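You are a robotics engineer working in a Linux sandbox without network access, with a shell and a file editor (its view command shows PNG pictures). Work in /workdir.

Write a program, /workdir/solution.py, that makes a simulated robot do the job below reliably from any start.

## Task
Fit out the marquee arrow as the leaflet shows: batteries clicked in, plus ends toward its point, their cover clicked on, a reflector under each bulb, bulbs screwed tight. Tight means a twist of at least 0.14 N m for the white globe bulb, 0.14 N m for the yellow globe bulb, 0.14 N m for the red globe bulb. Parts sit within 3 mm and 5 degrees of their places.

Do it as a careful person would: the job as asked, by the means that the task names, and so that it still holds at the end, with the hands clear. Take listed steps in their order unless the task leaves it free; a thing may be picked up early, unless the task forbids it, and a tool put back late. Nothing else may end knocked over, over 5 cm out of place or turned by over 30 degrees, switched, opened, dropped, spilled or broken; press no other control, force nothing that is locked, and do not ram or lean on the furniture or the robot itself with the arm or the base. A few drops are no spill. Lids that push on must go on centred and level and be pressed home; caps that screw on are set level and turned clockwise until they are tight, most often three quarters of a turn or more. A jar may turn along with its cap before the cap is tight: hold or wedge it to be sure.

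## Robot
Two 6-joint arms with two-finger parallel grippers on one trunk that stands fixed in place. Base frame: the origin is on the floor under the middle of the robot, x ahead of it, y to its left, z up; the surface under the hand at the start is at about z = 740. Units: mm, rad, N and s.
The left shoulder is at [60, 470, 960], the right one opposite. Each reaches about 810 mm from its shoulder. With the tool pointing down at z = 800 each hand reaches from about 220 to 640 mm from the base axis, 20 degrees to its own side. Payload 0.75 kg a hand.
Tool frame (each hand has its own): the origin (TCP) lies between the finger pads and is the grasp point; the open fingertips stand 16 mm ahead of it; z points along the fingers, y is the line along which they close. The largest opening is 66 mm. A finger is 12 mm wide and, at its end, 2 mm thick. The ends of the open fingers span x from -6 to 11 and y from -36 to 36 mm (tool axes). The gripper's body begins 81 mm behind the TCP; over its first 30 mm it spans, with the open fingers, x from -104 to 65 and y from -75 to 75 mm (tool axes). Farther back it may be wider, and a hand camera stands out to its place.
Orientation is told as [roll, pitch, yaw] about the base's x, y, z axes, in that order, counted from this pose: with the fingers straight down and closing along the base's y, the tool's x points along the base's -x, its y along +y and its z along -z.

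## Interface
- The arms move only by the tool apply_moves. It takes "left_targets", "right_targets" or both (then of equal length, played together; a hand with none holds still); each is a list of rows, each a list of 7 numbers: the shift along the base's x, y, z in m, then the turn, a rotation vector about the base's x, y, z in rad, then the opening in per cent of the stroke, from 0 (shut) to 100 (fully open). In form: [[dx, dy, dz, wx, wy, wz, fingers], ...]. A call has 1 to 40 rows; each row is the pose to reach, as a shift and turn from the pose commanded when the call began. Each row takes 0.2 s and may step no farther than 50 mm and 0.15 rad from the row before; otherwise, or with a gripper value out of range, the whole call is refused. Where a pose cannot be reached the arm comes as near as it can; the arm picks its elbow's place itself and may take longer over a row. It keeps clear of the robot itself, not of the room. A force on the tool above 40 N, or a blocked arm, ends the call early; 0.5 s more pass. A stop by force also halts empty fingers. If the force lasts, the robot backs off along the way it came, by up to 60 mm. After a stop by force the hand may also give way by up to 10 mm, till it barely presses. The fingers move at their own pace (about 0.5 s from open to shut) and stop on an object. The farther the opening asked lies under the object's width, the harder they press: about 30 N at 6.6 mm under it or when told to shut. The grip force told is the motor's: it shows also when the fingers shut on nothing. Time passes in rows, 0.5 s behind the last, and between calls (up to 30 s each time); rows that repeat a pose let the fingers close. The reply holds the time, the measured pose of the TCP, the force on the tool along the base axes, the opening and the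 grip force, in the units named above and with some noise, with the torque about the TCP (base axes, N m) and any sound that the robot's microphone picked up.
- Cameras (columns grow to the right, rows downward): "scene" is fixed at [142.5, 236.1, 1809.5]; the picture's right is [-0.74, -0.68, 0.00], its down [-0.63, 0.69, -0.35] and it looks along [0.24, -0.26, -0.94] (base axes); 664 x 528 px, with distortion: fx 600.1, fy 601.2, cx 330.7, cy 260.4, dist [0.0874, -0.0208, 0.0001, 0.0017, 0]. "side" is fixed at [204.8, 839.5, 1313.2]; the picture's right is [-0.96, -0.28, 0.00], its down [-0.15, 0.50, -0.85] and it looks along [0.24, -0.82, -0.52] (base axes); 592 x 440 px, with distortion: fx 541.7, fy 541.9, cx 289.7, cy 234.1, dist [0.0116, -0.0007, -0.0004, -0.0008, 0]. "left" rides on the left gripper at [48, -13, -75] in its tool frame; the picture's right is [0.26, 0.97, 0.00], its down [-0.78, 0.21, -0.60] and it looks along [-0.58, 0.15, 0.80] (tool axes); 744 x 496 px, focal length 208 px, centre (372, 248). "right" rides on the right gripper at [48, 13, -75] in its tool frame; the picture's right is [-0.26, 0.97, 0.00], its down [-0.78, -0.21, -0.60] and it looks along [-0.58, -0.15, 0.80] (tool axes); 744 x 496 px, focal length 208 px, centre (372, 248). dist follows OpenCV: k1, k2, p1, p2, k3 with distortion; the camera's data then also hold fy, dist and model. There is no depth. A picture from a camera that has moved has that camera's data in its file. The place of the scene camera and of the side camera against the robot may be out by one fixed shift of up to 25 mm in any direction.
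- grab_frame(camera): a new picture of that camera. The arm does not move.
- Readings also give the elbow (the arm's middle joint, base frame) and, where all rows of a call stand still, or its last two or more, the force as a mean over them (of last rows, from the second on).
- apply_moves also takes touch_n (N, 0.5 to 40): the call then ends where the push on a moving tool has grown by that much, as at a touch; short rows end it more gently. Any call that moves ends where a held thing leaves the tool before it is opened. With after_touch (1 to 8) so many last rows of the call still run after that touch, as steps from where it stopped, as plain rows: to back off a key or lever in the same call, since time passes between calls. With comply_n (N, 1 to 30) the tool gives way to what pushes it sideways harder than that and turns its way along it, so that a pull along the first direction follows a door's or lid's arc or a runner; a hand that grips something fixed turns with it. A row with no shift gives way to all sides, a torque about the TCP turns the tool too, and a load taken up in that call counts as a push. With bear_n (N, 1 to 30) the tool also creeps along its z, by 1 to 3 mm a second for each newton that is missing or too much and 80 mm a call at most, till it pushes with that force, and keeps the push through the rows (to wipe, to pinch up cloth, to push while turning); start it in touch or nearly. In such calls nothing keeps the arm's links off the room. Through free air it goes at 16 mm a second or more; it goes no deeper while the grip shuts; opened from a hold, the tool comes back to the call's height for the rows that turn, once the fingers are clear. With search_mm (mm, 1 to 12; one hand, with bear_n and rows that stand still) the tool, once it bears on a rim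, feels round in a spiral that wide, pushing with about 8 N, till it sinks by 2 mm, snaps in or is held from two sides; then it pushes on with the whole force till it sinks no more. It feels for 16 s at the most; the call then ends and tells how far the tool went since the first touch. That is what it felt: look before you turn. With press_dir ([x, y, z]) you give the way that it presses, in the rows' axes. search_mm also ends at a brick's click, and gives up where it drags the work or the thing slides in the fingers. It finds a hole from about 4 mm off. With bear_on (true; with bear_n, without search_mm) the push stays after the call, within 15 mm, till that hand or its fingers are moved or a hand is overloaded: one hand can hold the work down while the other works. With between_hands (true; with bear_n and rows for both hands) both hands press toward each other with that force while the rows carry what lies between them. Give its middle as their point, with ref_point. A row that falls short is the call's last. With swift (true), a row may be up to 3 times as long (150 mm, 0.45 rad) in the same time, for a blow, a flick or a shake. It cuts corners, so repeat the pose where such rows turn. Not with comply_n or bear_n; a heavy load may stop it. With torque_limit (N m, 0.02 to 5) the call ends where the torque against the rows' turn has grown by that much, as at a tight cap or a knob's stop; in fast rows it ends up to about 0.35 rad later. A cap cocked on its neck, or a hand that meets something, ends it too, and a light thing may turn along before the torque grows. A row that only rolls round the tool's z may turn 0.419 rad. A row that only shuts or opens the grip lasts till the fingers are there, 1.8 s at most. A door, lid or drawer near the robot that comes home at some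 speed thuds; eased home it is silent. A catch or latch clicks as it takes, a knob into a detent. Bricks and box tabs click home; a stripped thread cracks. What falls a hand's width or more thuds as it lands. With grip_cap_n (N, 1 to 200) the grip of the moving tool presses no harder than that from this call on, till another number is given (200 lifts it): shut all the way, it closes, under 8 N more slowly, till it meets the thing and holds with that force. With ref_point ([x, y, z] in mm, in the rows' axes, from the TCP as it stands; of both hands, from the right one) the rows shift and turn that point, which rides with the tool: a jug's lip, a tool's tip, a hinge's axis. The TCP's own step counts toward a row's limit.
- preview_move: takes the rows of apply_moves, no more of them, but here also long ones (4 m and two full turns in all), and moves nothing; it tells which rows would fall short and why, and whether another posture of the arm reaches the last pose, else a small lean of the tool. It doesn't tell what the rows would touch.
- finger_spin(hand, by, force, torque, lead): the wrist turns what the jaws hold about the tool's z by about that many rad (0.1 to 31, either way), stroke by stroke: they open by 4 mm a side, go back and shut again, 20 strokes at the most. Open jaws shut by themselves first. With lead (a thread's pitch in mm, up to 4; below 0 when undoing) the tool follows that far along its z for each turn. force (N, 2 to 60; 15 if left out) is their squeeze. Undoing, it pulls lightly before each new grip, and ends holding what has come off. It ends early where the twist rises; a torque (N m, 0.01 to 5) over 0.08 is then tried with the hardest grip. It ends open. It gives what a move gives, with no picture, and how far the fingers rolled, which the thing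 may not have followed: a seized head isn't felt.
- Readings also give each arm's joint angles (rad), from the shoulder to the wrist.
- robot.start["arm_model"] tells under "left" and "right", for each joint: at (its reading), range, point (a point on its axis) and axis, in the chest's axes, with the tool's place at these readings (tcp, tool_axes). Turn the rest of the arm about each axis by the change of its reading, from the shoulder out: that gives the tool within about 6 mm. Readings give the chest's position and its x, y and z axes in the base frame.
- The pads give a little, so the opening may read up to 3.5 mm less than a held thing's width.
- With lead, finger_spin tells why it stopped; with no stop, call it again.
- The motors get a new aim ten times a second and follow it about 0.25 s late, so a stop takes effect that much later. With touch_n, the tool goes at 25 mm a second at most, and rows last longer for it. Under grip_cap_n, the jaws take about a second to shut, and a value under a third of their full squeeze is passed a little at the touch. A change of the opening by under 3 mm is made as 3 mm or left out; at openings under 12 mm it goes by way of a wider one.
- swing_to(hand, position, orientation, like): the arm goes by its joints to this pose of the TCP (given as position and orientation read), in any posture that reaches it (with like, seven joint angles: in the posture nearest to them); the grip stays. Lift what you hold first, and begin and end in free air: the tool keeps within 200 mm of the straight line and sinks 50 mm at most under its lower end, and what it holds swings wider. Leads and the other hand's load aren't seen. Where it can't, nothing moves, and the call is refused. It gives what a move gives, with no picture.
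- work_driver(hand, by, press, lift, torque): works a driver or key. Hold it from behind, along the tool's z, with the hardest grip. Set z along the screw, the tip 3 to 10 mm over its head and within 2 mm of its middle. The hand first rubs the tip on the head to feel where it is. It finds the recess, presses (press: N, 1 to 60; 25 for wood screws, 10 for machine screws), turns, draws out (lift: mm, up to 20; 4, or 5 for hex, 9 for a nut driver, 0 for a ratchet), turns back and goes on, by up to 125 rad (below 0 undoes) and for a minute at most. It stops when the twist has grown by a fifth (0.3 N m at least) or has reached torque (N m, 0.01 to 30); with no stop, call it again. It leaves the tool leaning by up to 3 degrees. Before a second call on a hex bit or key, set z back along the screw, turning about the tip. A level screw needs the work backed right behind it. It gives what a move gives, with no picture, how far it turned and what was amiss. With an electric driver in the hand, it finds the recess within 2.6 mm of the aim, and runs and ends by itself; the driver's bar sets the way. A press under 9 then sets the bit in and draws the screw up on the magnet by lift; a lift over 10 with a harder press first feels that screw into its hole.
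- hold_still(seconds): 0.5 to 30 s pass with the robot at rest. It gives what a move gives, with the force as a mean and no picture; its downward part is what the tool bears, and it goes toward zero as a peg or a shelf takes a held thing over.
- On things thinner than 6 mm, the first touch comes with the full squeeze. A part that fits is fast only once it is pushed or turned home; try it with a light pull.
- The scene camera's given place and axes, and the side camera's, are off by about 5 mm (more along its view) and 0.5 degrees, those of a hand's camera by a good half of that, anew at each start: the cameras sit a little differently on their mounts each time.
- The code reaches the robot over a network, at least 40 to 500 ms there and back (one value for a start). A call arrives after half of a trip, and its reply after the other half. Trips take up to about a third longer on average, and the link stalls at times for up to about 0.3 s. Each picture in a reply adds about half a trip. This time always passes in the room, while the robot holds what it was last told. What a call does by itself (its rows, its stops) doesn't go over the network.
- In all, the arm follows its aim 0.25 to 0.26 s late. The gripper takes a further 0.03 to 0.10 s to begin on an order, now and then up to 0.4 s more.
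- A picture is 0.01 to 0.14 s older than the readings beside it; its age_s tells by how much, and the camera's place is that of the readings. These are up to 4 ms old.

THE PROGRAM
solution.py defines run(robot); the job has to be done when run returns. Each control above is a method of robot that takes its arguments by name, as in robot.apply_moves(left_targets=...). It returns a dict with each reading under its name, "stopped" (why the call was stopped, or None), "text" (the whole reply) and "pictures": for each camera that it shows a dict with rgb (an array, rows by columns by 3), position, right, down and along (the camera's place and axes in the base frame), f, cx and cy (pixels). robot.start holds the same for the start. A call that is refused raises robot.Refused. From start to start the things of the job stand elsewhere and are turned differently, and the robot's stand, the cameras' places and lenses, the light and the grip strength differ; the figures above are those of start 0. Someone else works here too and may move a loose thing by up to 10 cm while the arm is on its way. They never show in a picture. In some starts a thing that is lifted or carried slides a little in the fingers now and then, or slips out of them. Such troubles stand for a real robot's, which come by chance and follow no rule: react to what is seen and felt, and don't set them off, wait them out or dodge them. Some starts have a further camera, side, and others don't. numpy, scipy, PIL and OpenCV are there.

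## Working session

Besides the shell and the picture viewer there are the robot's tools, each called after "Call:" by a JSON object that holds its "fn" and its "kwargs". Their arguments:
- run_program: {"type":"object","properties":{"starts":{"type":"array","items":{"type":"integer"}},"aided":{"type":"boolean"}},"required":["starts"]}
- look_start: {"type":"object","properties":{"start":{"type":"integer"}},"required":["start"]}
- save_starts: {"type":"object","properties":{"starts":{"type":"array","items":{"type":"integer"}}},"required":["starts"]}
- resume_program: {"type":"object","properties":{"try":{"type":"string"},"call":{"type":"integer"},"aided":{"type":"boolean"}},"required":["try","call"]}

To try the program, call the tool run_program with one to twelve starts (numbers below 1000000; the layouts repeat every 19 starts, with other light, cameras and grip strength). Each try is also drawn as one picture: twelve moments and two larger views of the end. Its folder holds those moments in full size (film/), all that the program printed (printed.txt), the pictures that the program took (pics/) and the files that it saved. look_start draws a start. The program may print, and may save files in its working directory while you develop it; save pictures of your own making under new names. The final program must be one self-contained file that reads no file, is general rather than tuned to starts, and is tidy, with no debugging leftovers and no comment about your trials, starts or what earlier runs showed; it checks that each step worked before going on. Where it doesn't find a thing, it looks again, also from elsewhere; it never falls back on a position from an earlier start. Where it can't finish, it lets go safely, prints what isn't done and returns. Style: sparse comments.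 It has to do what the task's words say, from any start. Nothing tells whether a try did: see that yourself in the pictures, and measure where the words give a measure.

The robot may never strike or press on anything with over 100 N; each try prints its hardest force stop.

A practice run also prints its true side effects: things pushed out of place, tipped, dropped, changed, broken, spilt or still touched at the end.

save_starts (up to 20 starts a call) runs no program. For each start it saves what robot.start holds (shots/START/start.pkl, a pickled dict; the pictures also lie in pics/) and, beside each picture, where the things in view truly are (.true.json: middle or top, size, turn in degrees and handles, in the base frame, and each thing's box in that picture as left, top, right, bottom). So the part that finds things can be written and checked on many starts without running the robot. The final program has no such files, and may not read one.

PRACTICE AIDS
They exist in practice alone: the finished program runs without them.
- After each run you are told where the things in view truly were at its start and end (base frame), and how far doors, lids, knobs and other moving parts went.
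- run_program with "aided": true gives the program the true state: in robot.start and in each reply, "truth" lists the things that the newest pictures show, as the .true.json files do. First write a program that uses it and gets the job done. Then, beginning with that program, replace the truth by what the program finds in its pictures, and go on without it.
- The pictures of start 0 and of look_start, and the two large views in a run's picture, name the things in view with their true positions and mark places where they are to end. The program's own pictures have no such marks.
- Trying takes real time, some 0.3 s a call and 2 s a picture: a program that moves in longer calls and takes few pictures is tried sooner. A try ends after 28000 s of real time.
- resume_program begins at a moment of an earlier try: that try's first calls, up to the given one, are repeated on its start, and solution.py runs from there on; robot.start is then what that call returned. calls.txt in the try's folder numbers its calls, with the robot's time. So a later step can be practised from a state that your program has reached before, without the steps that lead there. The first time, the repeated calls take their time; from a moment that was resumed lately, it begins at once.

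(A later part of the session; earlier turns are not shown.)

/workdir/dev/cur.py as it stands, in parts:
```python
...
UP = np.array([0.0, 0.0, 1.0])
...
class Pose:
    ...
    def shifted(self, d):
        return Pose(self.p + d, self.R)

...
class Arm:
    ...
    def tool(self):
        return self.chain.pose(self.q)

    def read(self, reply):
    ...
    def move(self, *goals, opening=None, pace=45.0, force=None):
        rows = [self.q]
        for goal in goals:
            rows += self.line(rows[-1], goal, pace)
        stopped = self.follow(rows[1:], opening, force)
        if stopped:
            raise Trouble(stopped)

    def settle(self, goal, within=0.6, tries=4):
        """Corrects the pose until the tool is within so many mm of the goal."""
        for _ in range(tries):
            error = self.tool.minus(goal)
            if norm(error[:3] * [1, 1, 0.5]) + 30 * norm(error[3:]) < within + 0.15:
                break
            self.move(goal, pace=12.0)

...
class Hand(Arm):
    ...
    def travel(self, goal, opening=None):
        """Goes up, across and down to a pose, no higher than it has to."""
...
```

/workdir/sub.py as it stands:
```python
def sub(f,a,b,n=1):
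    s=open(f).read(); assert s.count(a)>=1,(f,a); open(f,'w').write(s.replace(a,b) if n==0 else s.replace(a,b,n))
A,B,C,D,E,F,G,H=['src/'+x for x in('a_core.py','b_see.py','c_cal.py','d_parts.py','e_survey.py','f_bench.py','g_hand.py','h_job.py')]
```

```bash
cd /workdir; sed -n 276,475p src/g_hand.py
```

```text
        if fit.score < 0.45:
            raise Missing(part)
        tool, part.pose = tool.shifted(fit.pose.p - part.pose.p), fit.pose
        self.move(tool, pace=12.0)
        self.settle(tool, 1.3, 6)
        P('settled', self.tool.minus(tool)[:3])  #D
        self.grip(0, kind.squeeze)
        P('gripped', self.width, self.reply[self.name + '_grasp_force'], self.tool.minus(tool)[:3])  #D
        self.bench.loose.remove(part)
        if not self.holds():
            self.grip(opening)
            raise Trouble(f'the fingers missed the {part.kind}')
        self.held = Part(part.kind, self.tool.inv * part.pose)
        if part.kind in BULBS and angle(part.pose.R[:, 2], UP) < 0.5 and not self.bench.racked(part.pose.p):
            self.work_loose()
        else:
            self.move(self.tool.shifted(LIFT * UP))
        self.see_held(self.look())
        return direct is not None

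    def work_loose(self):
        """Twists a bulb to and fro as it rises: outside the rack it stands upright only if its base is wedged."""
        def tray_seen():
            return Fit([self.look()], tray_model(TRAYS['right']), self.bench.trays['right'], [3, 3, 0.5, 1e-3, 1e-3, 0.02]).score

        start, before, turned = self.tool, tray_seen(), 0
        for way in (1, -1) * 8:
            rows = self.helix(way, 3.0) if turned < 20 else []
            turned += TURN_STEP * len(rows)
            stopped = rows and self.follow(rows, force=1.5 * UP)
            P('loosen', turned, self.tool.p, self.torque[2]) if rows else None  #D
            if stopped:
                raise Trouble(stopped)
        self.move(start.shifted(LIFT * UP))
        P('tray', before, tray_seen())  #D
        if before > 0.5 and tray_seen() < 0.4 * before:
            self.move(start, pace=12.0, force=NO_FORCE)
            self.let_go(14)
            raise Trouble('the tray comes up with the bulb')

    # Putting it in or down

    def let_go(self, wider=8):
        opening, self.held = min(self.width + wider, STROKE), None
        self.relax()
        for _ in range(3):
            self.grip(opening)
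            if self.width > opening - 2:
                return
        raise Trouble('the fingers do not open')

    def back_off(self):
        """Rises a little; what does not come along is let go."""
        try:
            self.move(self.tool.shifted(30 * UP))
        except Trouble:
            self.let_go(20)
            self.move(self.tool.shifted(30 * UP))
        if self.width < 4:
            self.held = None

    def layings(self):
        """Tool poses that lay the held part on free ground, the handiest first; and how it then lies."""
        bench, held, opening = self.bench, self.held, self.held_width + 12
        heights = bench.heights()
        free = (widened(heights, 44) + widened(-heights, 44) < 1) & (bench.inside > 40) & (heights < TRAY_FLOOR + 0.5)
        room = np.minimum(distances(heights >= TRAY_RIM + 1), 70)
        tolls = np.linalg.norm(GRID - self.tool.p[:2], axis=-1) - 60 * (heights - TABLE) - 12 * room + np.where(free, 0, np.inf)
        resting = LYING_TILT if held.kind in BULBS else math.pi / 2 * (held.kind == 'battery')
        surface, fingers = held.surface, gripper_points(opening)
        turns = []
        for R in ORIENTATIONS:
            low = (surface @ R[2]).min()
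            fall = max(0, low + 1.5 - (fingers @ R[2] - MARGIN * np.linalg.norm(fingers, axis=1)).min())
            turns.append((2 * abs(angle(R @ held.pose.R[:, 2], UP) - resting) + fall / 10, R, low - fall))
        least = min(turn[0] for turn in turns)
        turns = [turn for turn in turns if turn[0] < least + 0.4]
        while tolls.min() < np.inf:
            spot = GRID[np.unravel_index(np.argmin(tolls), tolls.shape)]
            tolls[np.linalg.norm(GRID - spot, axis=-1) < 50] = np.inf
            poses = [Pose([*(spot - R[:2] @ held.pose.p), bench.ground_at(spot) - low], R) for _, R, low in turns]
            costs = self.rate(poses, heights, opening) + [turn[0] + slant(pose) ** 2 for turn, pose in zip(turns, poses)]
            ways = set()
            for k in np.argsort(costs)[:np.isfinite(costs).sum()]:
                pose = poses[k] * held.pose
                way = heading(pose.R[:, 2]) * (resting > 0)
                if round(way / 0.5) not in ways:
                    ways.add(round(way / 0.5))
                    pose = Pose(pose.p, rot_z(way) @ rot_y(resting)) if held.kind in BULBS else pose
                    yield poses[k], Part(held.kind, pose, pose.p + 1000 * UP)

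    def put_down(self, seat=None):
        """Lays the held part down, if it can so that it can be taken for its seat even should it roll a little."""
        options = []
        for tool, part in itertools.islice(self.layings(), 40 if seat else 1):
            base, good = part.pose([0, 0, -BULB_LENGTH]), 0
            for roll in (0, 0.2, -0.2) if seat else ():
                if not self.grasp_for(Part(part.kind, part.pose.turned(rot_z(roll), base)), seat):
                    break
                good += 1
            options.append((-good, (tool, part)))
            if good == 3:
                break
        tool, part = best(options, f'there is no room to put the {self.held.kind} down')
        P('put down', tool.p, slant(tool), (tool.R @ self.held.pose.R)[:, 2], len(options), min(cost for cost, _ in options))  #D
        self.travel(tool.shifted(20 * UP))
        self.move(tool, pace=12.0, force=NO_FORCE)
        self.let_go(14)
        self.move(self.tool.shifted(40 * UP))
        self.bench.loose.append(part)

    def placing(self, seat):
        """The tool's best pose for putting the held part in a seat."""
        heights = self.bench.heights()
        if self.held.kind in BULBS:
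            options = [(0, pose) for pose in self.stroke(self.held, seat, heights)[:1]]
        else:
            options = [option for option in zip(*self.placings(self.held, seat, heights)) if option[0] < np.inf]
        if not options:
            raise Awkward(f'the {self.held.kind} cannot be put in as it is held')
        return best(options, None)

    def approach(self, k, tool=None):
        """Brings the held part just over seat k; the seat's pose and the tool's pose for it, as pictures have them."""
        kind, local = KINDS[self.held.kind], self.bench.seat(self.held.kind, k)
        for _ in range(8):
            near, hold = tool is not None, self.held.pose.R[:, 2]
            if near:
                self.move(tool.shifted((kind.rim + 3) * UP), pace=15.0)
            else:
                tool = self.placing(self.bench.arrow * local)
                self.travel(tool.shifted((kind.rim + 14) * UP))
            view = self.look()
            self.see_held(view)
            seat = Pose(self.see_arrow(view)(local.p), self.bench.arrow.R @ local.R)
            tool = min(placements(self.held, seat), key=lambda pose: norm(pose.minus(tool)[3:]))
            if angle(hold, self.held.pose.R[:, 2]) > 0.12 or not self.reaches(tool, -5):
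                self.move(self.tool.shifted(12 * UP))
                tool = None
            elif near:
                return seat, tool
        raise Awkward(f'the {self.held.kind} keeps sliding in the fingers')

    def entries(self, k):
        """Lowers the held part at seat k, again and again round the aim; yields whenever it gets past the rim."""
        kind, tool = KINDS[self.held.kind], None
        for n in range(6 if self.held.kind in BULBS else 21):
            beside = rot_z(2.4 * n)[:, 0] * 0.55 * math.sqrt(max(0, n - 2))
            if n % 3 == 0 or not tool:
                seat, tool = self.approach(k, tool)
            else:
                self.move(tool.shifted(beside + (kind.rim + 2) * UP), pace=12.0)
            self.settle(tool.shifted(beside + (kind.rim + 2) * UP), 0.6, 3)
            self.move(tool.shifted(beside + kind.aim * UP), pace=4.0, force=NO_FORCE)
            P('peck', n, self.bench.arrow.R.T @ (self.tool(self.held.pose.p) - seat.p), self.force)  #D
            if self.over(seat) < kind.through:
                yield seat, tool.shifted(beside)
                self.move(self.tool.shifted((kind.rim + 10) * UP))
                tool = None
        raise Awkward(f'the {self.held.kind} does not go in')

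    def over(self, seat):
        """The held part's height over its seat."""
        return (self.tool(self.held.pose.p) - seat.p)[2]

    def press(self, tool, most):
        """Presses down at a pose's place, harder and harder; tells whether the part has clicked home."""
        for force in range(4, most + 1, 4):
            if not self.clicked:
                self.bear(self.chain.joints(Pose([*tool.p[:2], self.tool.p[2]], tool.R)), -force * UP)
                P('press', force, self.tool.p - tool.p, self.force, self.clicked)  #D
        self.relax()
        return self.clicked

    def click_on(self, k):
        for _, tool in self.entries(k):
            if self.press(tool, 32):
                return self.let_go(6)

    def lay_in(self, k):
        """Lays the held battery level in its slot; a pinch is too weak to press it home for certain."""
        for seat, tool in self.entries(k):
            for _ in range(4):
                if self.press(tool, 8):
                    return self.let_go(5)
                self.see_held(self.look())
                rise = (self.tool.R @ self.held.pose.R)[2, 2]
                P('lying', rise, self.over(seat), self.bench.arrow.R.T @ (self.tool(self.held.pose.p) - seat.p))  #D
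                if abs(rise) < 0.07 and self.over(seat) < 8.8:
                    self.bench.begun = 'battery', k
                    return self.let_go(5)
                # An end that is caught on the slot's wall tips up; the nub at the plus end is caught lower down.
                tool = tool.shifted(seat.R[:, 2] * (1.2 if rise < -0.035 else -1.2))
                eased = Pose([*tool.p[:2], self.tool.p[2] + 2.5], tool.R)
                for _ in range(2):
                    self.move(eased, pace=6.0, force=NO_FORCE)
                self.move(eased.shifted(-4 * UP), pace=4.0, force=NO_FORCE)

    def hover(self, name, k, opening):
        """Goes to just over the part in a seat, turning the hand as little as it can."""
```

```bash
cd /workdir; cat src/h_job.py; grep -n "IN_RACK" -n src/*.py; sed -n '/def racked/,/^$/p' src/f_bench.py
```

```text
# ----------------------------------------------------------------- the job

STEPS = ([('battery', k) for k in range(3)] + [('cover', 0)] + [('reflector', k) for k in range(5)]
         + [(BULBS[k], k) for k in range(4, -1, -1)])
# Views of the arrow for calibration: place on the arrow, height, yaw, lean and roll.
CALIBRATION_VIEWS = [(0, 0, 900, 0, 0.3, 0), (60, -30, 865, 0.9, 0.1, 0.15), (-70, 20, 855, -0.9, 0.15, -0.15),
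                     (0, 40, 845, 0.3, 0.55, 0.2), (40, 0, 845, -0.5, 0.4, -0.3), (-30, -30, 835, 0, 0, 0)]
GREY_RING = np.vstack([segment(a + 22 * out, b + 22 * out, out, 12, None)[0] for a, b, _, out in walls()])


class Job:
    def __init__(self, robot):
        self.robot, self.bench, self.scene_pose = robot, None, None
        self.steps, self.refuted, self.put_downs = STEPS, [], 0
        self.hands = [Hand(robot, name) for name in ('left', 'right')]

    @property
    def remaining(self):
        return [step for step in self.steps if not self.bench or step not in self.bench.fitted]

    def scene(self):
        view = View(self.robot.grab_frame(camera='scene')['pictures']['scene'])
        view.pose = self.scene_pose or view.pose
        return view

    def park(self, but=None):
        for hand in self.hands:
            if hand is not but:
                hand.park()

    # Getting to know the table

    def sight(self, finder, complaint):
        """What a finder sees on the table, and in which view: the scene camera's or, failing that, a hand's."""
        self.park()
        for hand in (None, None, *self.hands):
            if hand:
                hand.travel(pointing([290, 50 * hand.side, 1075], 0))
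            view = hand.look() if hand else self.scene()
            self.park()
            found = finder(view)
            if found:
                return found, view
        raise Trouble(complaint)

    def calibrate(self, hand, calibration):
        shoulder, good = hand.chain.base.p, 0
        for k, (u, v, z, yaw, lean, roll) in enumerate(CALIBRATION_VIEWS):
            point = lifted(calibration.arrow(calibration.x)([u, v, 0])[:2], z)
            out = unit((point - shoulder) * [1, 1, 0])
            tool = Pose(point, rot(out * roll) @ pointing(point, heading(out) + yaw, lean).R)
            while hand.chain.span(tool) > hand.SPAN - 5:
                tool = tool.shifted(-10 * out)
            hand.move(tool)
            view = hand.look()
            if k < 3:
                calibration.add_fingers(view)
            good += calibration.add_arrow(view)
        hand.move(hand.tool.shifted(80 * UP - 30 * out))
        hand.park()
        P('calibrated', hand.name, good, len(calibration.fingers))  #D
        if good < 4:
            raise Trouble(f'the {hand.name} hand cannot be calibrated')

    def set_up(self):
        """Calibrates the hands and the scene camera on the arrow, which has to stay put meanwhile."""
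        def arrow_in(view):
            return find_arrow(view, spread=(8, 8, 15, *[0.05 if view.arm else 0.01] * 2, 0.05))

        before, first = self.sight(arrow_in, 'the arrow is not found')
        calibration = Calibration(self.hands, before.pose)
        for hand in self.hands:
            self.calibrate(hand, calibration)
        after, view = self.sight(arrow_in, 'the arrow is not found')
        if not first.arm and not view.arm and np.abs(view.project(after.pose(RIM)) - view.project(before.pose(RIM))).max() > 1.5:
            raise Trouble('the arrow has moved during the calibration')
        arrow = calibration.arrow(calibration.x)
        if not view.arm:
            self.scene_pose = arrow * after.pose.inv * view.pose
        trays, _ = self.sight(lambda view: Survey(view, arrow(GREY_RING)).trays(), 'the trays are not found')
        survey = Survey(self.scene(), arrow(GREY_RING))
        self.bench = Bench(arrow, trays, survey.clutter())
        for hand in self.hands:
            hand.bench = self.bench
        P('arrow', state_of(arrow), tb('arrow'))  #D
        self.list_parts(survey)

    def survey(self, view):
        bench = self.bench
        return Survey(view, lifted(GRID[(widened(bench.heights(), 10) == TABLE) & (bench.inside > -40)], TABLE))

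    def sighted(self, survey, name):
        """Parts of a kind in a picture, set on the ground that lies under them."""
        bench, eye = self.bench, survey.view.pose.p
        for score, pose in survey.things(name, (bench.inside > -170) & (bench.ground <= RACK_TOP)):
            def on_ray(z):
                return pose.p + (pose.p - eye) * (z - pose.p[2]) / (pose.p - eye)[2]

            ground = bench.ground_at(pose.p)
            if name in BULBS:
                racked = bench.ground_at(on_ray(IN_RACK)) == RACK_TOP
                pose = Pose(on_ray(IN_RACK if racked else min(ground, RACK_TOP) + KINDS[name].rest))
            else:
                ground = ground if ground != TRAY_RIM else TRAY_FLOOR
                pose = Pose([*on_ray(ground + 9)[:2], ground + KINDS[name].rest], pose.R @ (LYING.R if name == 'battery' else np.eye(3)))
            model = globe_model if name in BULBS else KINDS[name].model
            fit = locate([survey.view], model, [pose], disc(10, 2), [3, 3, 0.5, 0.01, 0.01, 0.08])
            misses = sum(part.kind == name and part.near(pose, 20) for part in self.refuted)
            yield Part(name, fit.pose if fit.score > 0.6 else pose, eye, 0.5 * score + 0.5 * fit.score - 0.15 * misses)

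    def list_parts(self, survey, keep=False):
        """Notes the likeliest places of the parts that are still to be fitted."""
        bench = self.bench
        busy = bool(bench.begun) or any(hand.held for hand in self.hands)
        wanted = [name for name, _ in self.remaining[busy:]]
        seats = list(bench.filled) + [('cover', 0)] * ('battery' in wanted)
        seated = [Part(name, bench.arrow * bench.seat(name, k)) for name, k in seats]
        found = bench.loose * keep + [part for name in set(wanted) for part in self.sighted(survey, name)]
        bench.loose = []
        for part in sorted(found, key=lambda part: -part.score):
            alike = [other for other in seated if other.kind == part.kind or (other.kind, part.kind) == ('reflector', 'white bulb')]
            if (not any(part.in_line(other.pose, 14) for other in alike) and not any(part.near(other.pose, 28) for other in bench.loose)
                    and sum(other.kind == part.kind for other in bench.loose) < wanted.count(part.kind)):
                bench.loose.append(part)
                P('listed', part.kind, part.pose.p.round(), part.score, tb(part.kind, part.pose.p))  #D

    def look_again(self):
        """Finds the arrow, the trays and the loose parts anew."""
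        fit, view = self.sight(lambda view: find_arrow(view, self.bench.filled, (8, 8, 0.3, 0.001, 0.001, 0.05)), 'the arrow is not found')
        P('scene arrow', state_of(fit.pose), fit.score, bool(view.arm), 'had', state_of(self.bench.arrow), tb('arrow'))  #D
        self.bench.arrow = flat(*state_of(fit.pose), ARROW_FOOT)
        survey = self.survey(self.scene() if view.arm else view)
        trays = survey.trays()
        if trays and all(norm(tray.p - self.bench.trays[name].p) < 150 for name, tray in trays.items()):
            P('trays', *[tray.minus(self.bench.trays[name])[[0, 1, 5]] for name, tray in trays.items()])  #D
            self.bench.set_trays(trays)
        self.list_parts(survey)

    def search(self, name):
        """A loose part of a kind; if none is known, it is looked for from the scene camera and the hands."""
        bench = self.bench
        strips = [(hand, y * hand.side) for hand in self.hands[::-1 if name in BULBS else 1] for y in (330, 110, 550)]
        for look in [None, 'scene'] + strips:
            if look == 'scene':
                self.look_again()
            elif look:
                hand, y = look
                self.park(but=hand)
                hand.travel(pointing([430, y, 1030], -hand.side * math.pi / 2), None if hand.held else STROKE)
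                self.list_parts(self.survey(hand.look()), keep=True)
            parts = [part for part in bench.loose if part.kind == name]
            likely = [(self.distance(self.hand_for(part), part) - 2000 * min(part.score, 0.75)
                       - 200 * (bench.ground_at(part.pose.p) == TABLE), part)
                      for part in parts if part.score > (0.48 if name == 'reflector' else 0.65)]
            if likely:
                return best(likely, None)
        return best([(-part.score, part) for part in parts], f'no {name} is found')

    # The work

    @staticmethod
    def distance(hand, part):
        return norm((part.pose.p - hand.chain.base.p)[:2])

    def hand_for(self, part):
        usual = self.hands[part.kind not in ('battery', 'reflector')]
        return min(self.hands, key=lambda hand: (max(self.distance(hand, part), 700), hand is not usual))

    def need(self, name, k, hand=None):
        """Which hand has to reach which point of the arrow, and from how far; with a reflector it may lean."""
        hand = hand or self.hands[name not in ('battery', 'reflector')]
        return hand, self.bench.seat(name, k).p, 574 + max(70 - 25 * self.put_downs, 0) * (name == 'reflector')

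    def next_slide(self, needs):
        """The hand, its grip and the arrow's poses for a good part of a way to where the arrow is needed."""
        bench, routes, options = self.bench, Routes(self.bench), []
        goals = [bench.serves(routes.states, *need) for need in needs] + [bench.at_home(routes.states, 20, 0.17)]
        for arrows in itertools.islice(routes.toward(goals), 10):
            hand, (_, grip, served) = max(((hand, hand.pull(arrows)) for hand in self.hands), key=lambda option: option[1][0])
            P('pull', hand.name, grip and (grip.p, slant(grip)), len(served), len(arrows) - 1)  #D
            options += [(-len(served), (hand, grip, served))] * bool(served)
            if len(served) > 3 or 0 < len(served) == len(arrows) - 1:
                return hand, grip, served
        return best(options, 'the arrow cannot be slid into reach')

    def arranged(self, needs):
        """Whether the first need is met or, with none, whether the arrow is back in its place."""
        state = state_of(self.bench.arrow)
        return self.bench.serves(state, *needs[0][:2], needs[0][2] + 10) if needs else self.bench.at_home(state, 35, 0.35)

    def arrange(self, needs):
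        """Slides the arrow to where it is needed, with a fresh look at the table before and after each slide."""
        for _ in range(12):
            self.look_again()
            if self.arranged(needs):
                return
            hand, grip, arrows = self.next_slide(needs)
            hand.slide(grip, arrows)
        raise Trouble('the arrow does not get where it is needed')

    def needs(self, hand=None):
        return [self.need(*self.remaining[0], hand)] + [self.need(*step) for step in self.remaining[1:]]

    def fetch(self, name, k):
        """The hand that holds a part for a seat, the right way round."""
        for _ in range(6):
            part = self.search(name)
            hand = self.hand_for(part)
            if not self.arranged(self.needs(hand)):
                self.arrange(self.needs(hand))
                continue
            self.park(but=hand)
            if hand.take(part, k):
                return hand
            self.put_down(hand)
        raise Trouble(f'the {name} cannot be taken the right way round')

    def put_down(self, hand):
        self.put_downs += 1
        hand.put_down(self.bench.arrow * self.bench.seat(*self.remaining[0]))

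    def fit(self):
        bench, (name, k) = self.bench, self.remaining[0]
        if bench.begun:
            hand = self.need(name, k)[0]
            if not self.arranged(self.needs()):
                self.arrange(self.needs())
            self.park(but=hand)
        else:
            hand = next((hand for hand in self.hands if hand.held), None) or self.fetch(name, k)
            {'battery': hand.lay_in, 'cover': hand.click_on, 'reflector': hand.set_in}.get(name, hand.start_thread)(k)
        if bench.begun and name == 'battery':
            if not hand.clicked:
                hand.push_home(name, k)
        elif bench.begun:
            if name in BULBS:
                hand.screw_home(name, k)
            hand.check_seat(name, k)
        bench.fitted.add((name, k))
        bench.begun, self.refuted, self.put_downs = None, [], 0
        for hand in self.hands:
            hand.clicked = False

    def recover(self, lay_down):
        """Gets the hands clear after a step went wrong, and looks at the table again."""
        for hand in self.hands:
            if hand.held or hand.tool.p[2] < 900:
                hand.back_off()
            if hand.held and (lay_down or not hand.holds()):
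                self.put_down(hand)
        if self.bench:
            self.look_again()

    def insist(self, action, *arguments):
        last = None
        for attempt in range(9):
            try:
                if last:
                    self.recover(lay_down=isinstance(last, Awkward) or attempt % 2 == 0)
                return action(*arguments)
            except Trouble as trouble:
                print('Trying again:', trouble)
                P('TROUBLE', trouble)  #D
                checkpoint(self, 'trouble')  #D
                last = trouble
                if isinstance(trouble, Missing):
                    self.refuted.append(trouble.part)
                    if trouble.part.kind in BULBS and attempt > 1:
                        self.steps = sorted(self.steps, key=lambda step: step[0] == trouble.part.kind)
        raise last

    def work(self):
        if not self.bench:
            self.insist(self.set_up)
        while self.remaining:
            checkpoint(self, self.remaining[0])  #D
            self.insist(self.fit)
        checkpoint(self, 'home')  #D
        self.insist(self.arrange, [])

    def leave(self):
        for hand in self.hands:
            try:
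                if hand.held:
                    hand.put_down()
                hand.park()
            except Trouble as trouble:
                print(f'The {hand.name} hand could not be cleared: {trouble}')


def run(robot):
    job = Job(robot)
    try:
        job.work()
    except (Trouble, np.linalg.LinAlgError) as trouble:
        undone = ', '.join(f'{name} in seat {k + 1}' for name, k in job.remaining)
        print(f'Not finished, as {trouble}. Not done:', undone or 'sliding the arrow back to its place')
    finally:
        job.leave()
src/f_bench.py:6:RACK, IN_RACK = (70, 100, 45), RACK_TOP + 25
src/f_bench.py:126:        return box(RACK[0] - 12, RACK[1] - 12, RACK[2])(*self.trays['right'].inv(centre)[:2]) and abs(centre[2] - IN_RACK) < 4
src/h_job.py:103:                racked = bench.ground_at(on_ray(IN_RACK)) == RACK_TOP
src/h_job.py:104:                pose = Pose(on_ray(IN_RACK if racked else min(ground, RACK_TOP) + KINDS[name].rest))
    def racked(self, centre):
        """Whether a globe at that point belongs to a bulb that stands in a hole of the rack."""
        return box(RACK[0] - 12, RACK[1] - 12, RACK[2])(*self.trays['right'].inv(centre)[:2]) and abs(centre[2] - IN_RACK) < 4
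```

```bash
cd /workdir; sed -n 255,285p src/g_hand.py; sed -n 1,12p src/f_bench.py; W=190 ./tt 048_start134 14 6 | head -70
```

```text
    def take(self, part, k):
        """Picks a part up; tells whether it is held so that it can go into seat k."""
        kind, seat = KINDS[part.kind], self.bench.arrow * self.bench.seat(part.kind, k)
        self.clicked = False
        if part.kind in BULBS:
            self.inspect_bulb(part)
        else:
            self.inspect(part)
        if any(part.near(self.bench.arrow * self.bench.seat(name, n), 8) for name, n in self.bench.fitted
               if name == part.kind or {name, part.kind} <= set(BULBS)):
            raise Missing(part, 'that was seen is fitted already')
        if part.kind != 'cover' and part.near(seat, 6) and (part.kind in BULBS or angle(part.pose.R[:, 2], seat.R[:, 2]) < 0.1):
            self.bench.begun = part.kind, k
            raise Trouble(f'the {part.kind} is in its seat already')
        direct = self.grasp_for(part, seat)
        tool, self.held_width, opening = (direct, kind.width, kind.width + 14) if direct else self.grasp_aside(part)
        P('grasp', tool.p, 'slant', slant(tool), 'axis in hand', tool.R.T @ part.pose.R[:, 2], bool(direct), self.held_width, opening)  #D
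        self.travel(tool.shifted(40 * UP), opening)
        self.move(tool.shifted(8 * UP))
        fit = Fit([self.look()], kind.model, part.pose, [3, 3, 2, 0.02, 0.02, 0.02], (6, 4, 3, 2))
        P('near', fit.pose.p - part.pose.p, fit.score, fit.count)  #D
        if fit.score < 0.45:
            raise Missing(part)
        tool, part.pose = tool.shifted(fit.pose.p - part.pose.p), fit.pose
        self.move(tool, pace=12.0)
        self.settle(tool, 1.3, 6)
        P('settled', self.tool.minus(tool)[:3])  #D
        self.grip(0, kind.squeeze)
        P('gripped', self.width, self.reply[self.name + '_grasp_force'], self.tool.minus(tool)[:3])  #D
        self.bench.loose.remove(part)
        if not self.holds():


# --------------------------------------------------------------- the bench

BATTERY_SEAT, COVER_SEAT, BULB_SEAT, THREAD, PITCH = 15.0, 16.0, 48.0, 9.0, 3.0
RACK, IN_RACK = (70, 100, 45), RACK_TOP + 25
MARGIN = 0.06  # room kept under a point of the hand, per mm that it lies from the tool's origin
ALL_WAYS = unit(np.array(list(np.ndindex(3, 3, 3))) - 1.0)
LYING = Pose([0, 0, 0], rot_y(math.pi / 2))
# Balls, as x, y, z and radius in its own frame, that together hold a part.
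BALLS = {'battery': [[0, 0, z, 7.5] for z in range(-20, 21, 5)],
         'reflector': [[r * math.cos(a), r * math.sin(a), z, 5] for a in ROUND[::2] for r, z in ((20, 12), (12, 5))],
[146] scene arrow [450.44 15.34 -1.63] 0.933 False had [450.05 15.03 -1.63] TRUE [446, 19, 752] y-93 t0
[146] trays [-0.41 -0.18 -3.14] [2.77 0.01 -0.]
[146] route [[450.44, 15.34, -1.63], [360.44, -34.66, -3.59]]
[146] pull left (array([-1.8 , -45.55, 25.]), 2.0000888986069337e-06) 37 37
[148] arrow [0.07 -0.34 0.04 0.48 -1.26 -0.62] 0.962 200
[151] pinch 2.9 [-0.35 0.65 -0.55] TRUE [447, 19, 752] y-93 t0 | [734, 23, 873] y-99 t0
[152] raise 6 3.04 [1.2 -1. -11.2]
[153] slid 6 [0.41 1.58 6.45 0.01 -0. 0.] [-8.1 10.9 -5.2] [0.3 -0.04 0.09] 2.9
[160] scene arrow [362. -32.49 2.69] 0.941 False had [361.03 -33.03 2.7] TRUE [358, -29, 752] y155 t0
[160] trays [-0.09 -0.01 -0.] [-0.19 -0.05 -0.]
[162] inspect cover [303.03 -307.69 744.1] [-0.02 0.04 1.] from [0.83 0.71 0.11] 0.868 59 TRUE [301, -305, 754] y-90 t0
[162] grasp [302.47 -303.68 770.96] slant 0.0433 axis in hand [-0. -0. -1.] True 10 24
[165] near [0.14 0.34 -0.45] 0.812 39
[167] stopped: stopped in row 2 (right hand): the force on the tool passed its limit at 43 N (the readings are from after the stop)
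[167] TROUBLE stopped in row 2 (right hand): the force on the tool passed its limit at 43 N (the readings are from after the stop)
[170] scene arrow [362.02 -32.44 2.69] 0.941 False had [362. -32.49 2.69] TRUE [358, -29, 752] y155 t0
[170] trays [0.1 0.17 3.14] [0.58 0.12 -0.]
[172] inspect cover [312.89 -300.99 744.08] [-0.01 0.04 1.] from [0.78 0.77 0.08] 0.897 61 TRUE [311, -298, 754] y-90 t0
[172] grasp [312.53 -296.99 770.95] slant 0.0399 axis in hand [0. 0. -1.] True 10 24
[175] near [0.34 0.01 -0.17] 0.816 40
[179] settled [-1.2 -0.06 -0.66]
```

```bash
cd /workdir; cat > tmp/e24.py <<'EOF'
from sub import *
sub(G, """        self.travel(tool.shifted(40 * UP), opening)
        self.move(tool.shifted(8 * UP))
""", """        self.travel(tool.shifted(40 * UP), opening)
        self.settle(tool.shifted(18 * UP), 2.5, 3)
        self.move(tool.shifted(8 * UP), pace=12.0)
""")
EOF
python3 -c "import sys; sys.path.insert(0,'/workdir'); exec(open('tmp/e24.py').read())"; python3 build.py; grep -n "#D\|checkpoint\|harness\|[^A-Za-z_]P(\|tb(" solution.py; wc solution.py; python3 -c "import solution; print('ok')"; python3 -m pyflakes solution.py 2>&1 | head; cp solution.py tmp/final_049.py; cat build.py
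```

```text
  2352  13910 113354 solution.py
ok
python3.13: No module named pyflakes
"""python3 build.py            -> final solution.py
python3 build.py exp.py [resume_dir call] -> dev solution (dev/cur.py + harness + experiment)"""
import sys,glob,shutil
src=''.join(open(f).read() for f in sorted(glob.glob('/workdir/src/*.py')))
open('/workdir/dev/cur.py','w').write(src)
if len(sys.argv)==1:
    open('/workdir/solution.py','w').write(''.join(l for l in src.splitlines(True) if not l.rstrip().endswith('#D')))
elif sys.argv[1]!='-':
    exp=open(sys.argv[1]).read()
    res=sys.argv[2:] 
    open('/workdir/solution.py','w').write(f'''import sys
sys.path.insert(0,'/workdir/dev')
from cur import *
import cur, harness
from harness import checkpoint, restore, truth, P
RESUME={res!r}
{exp}
def run(robot):
    harness.launch(robot, main, RESUME)
''')
```

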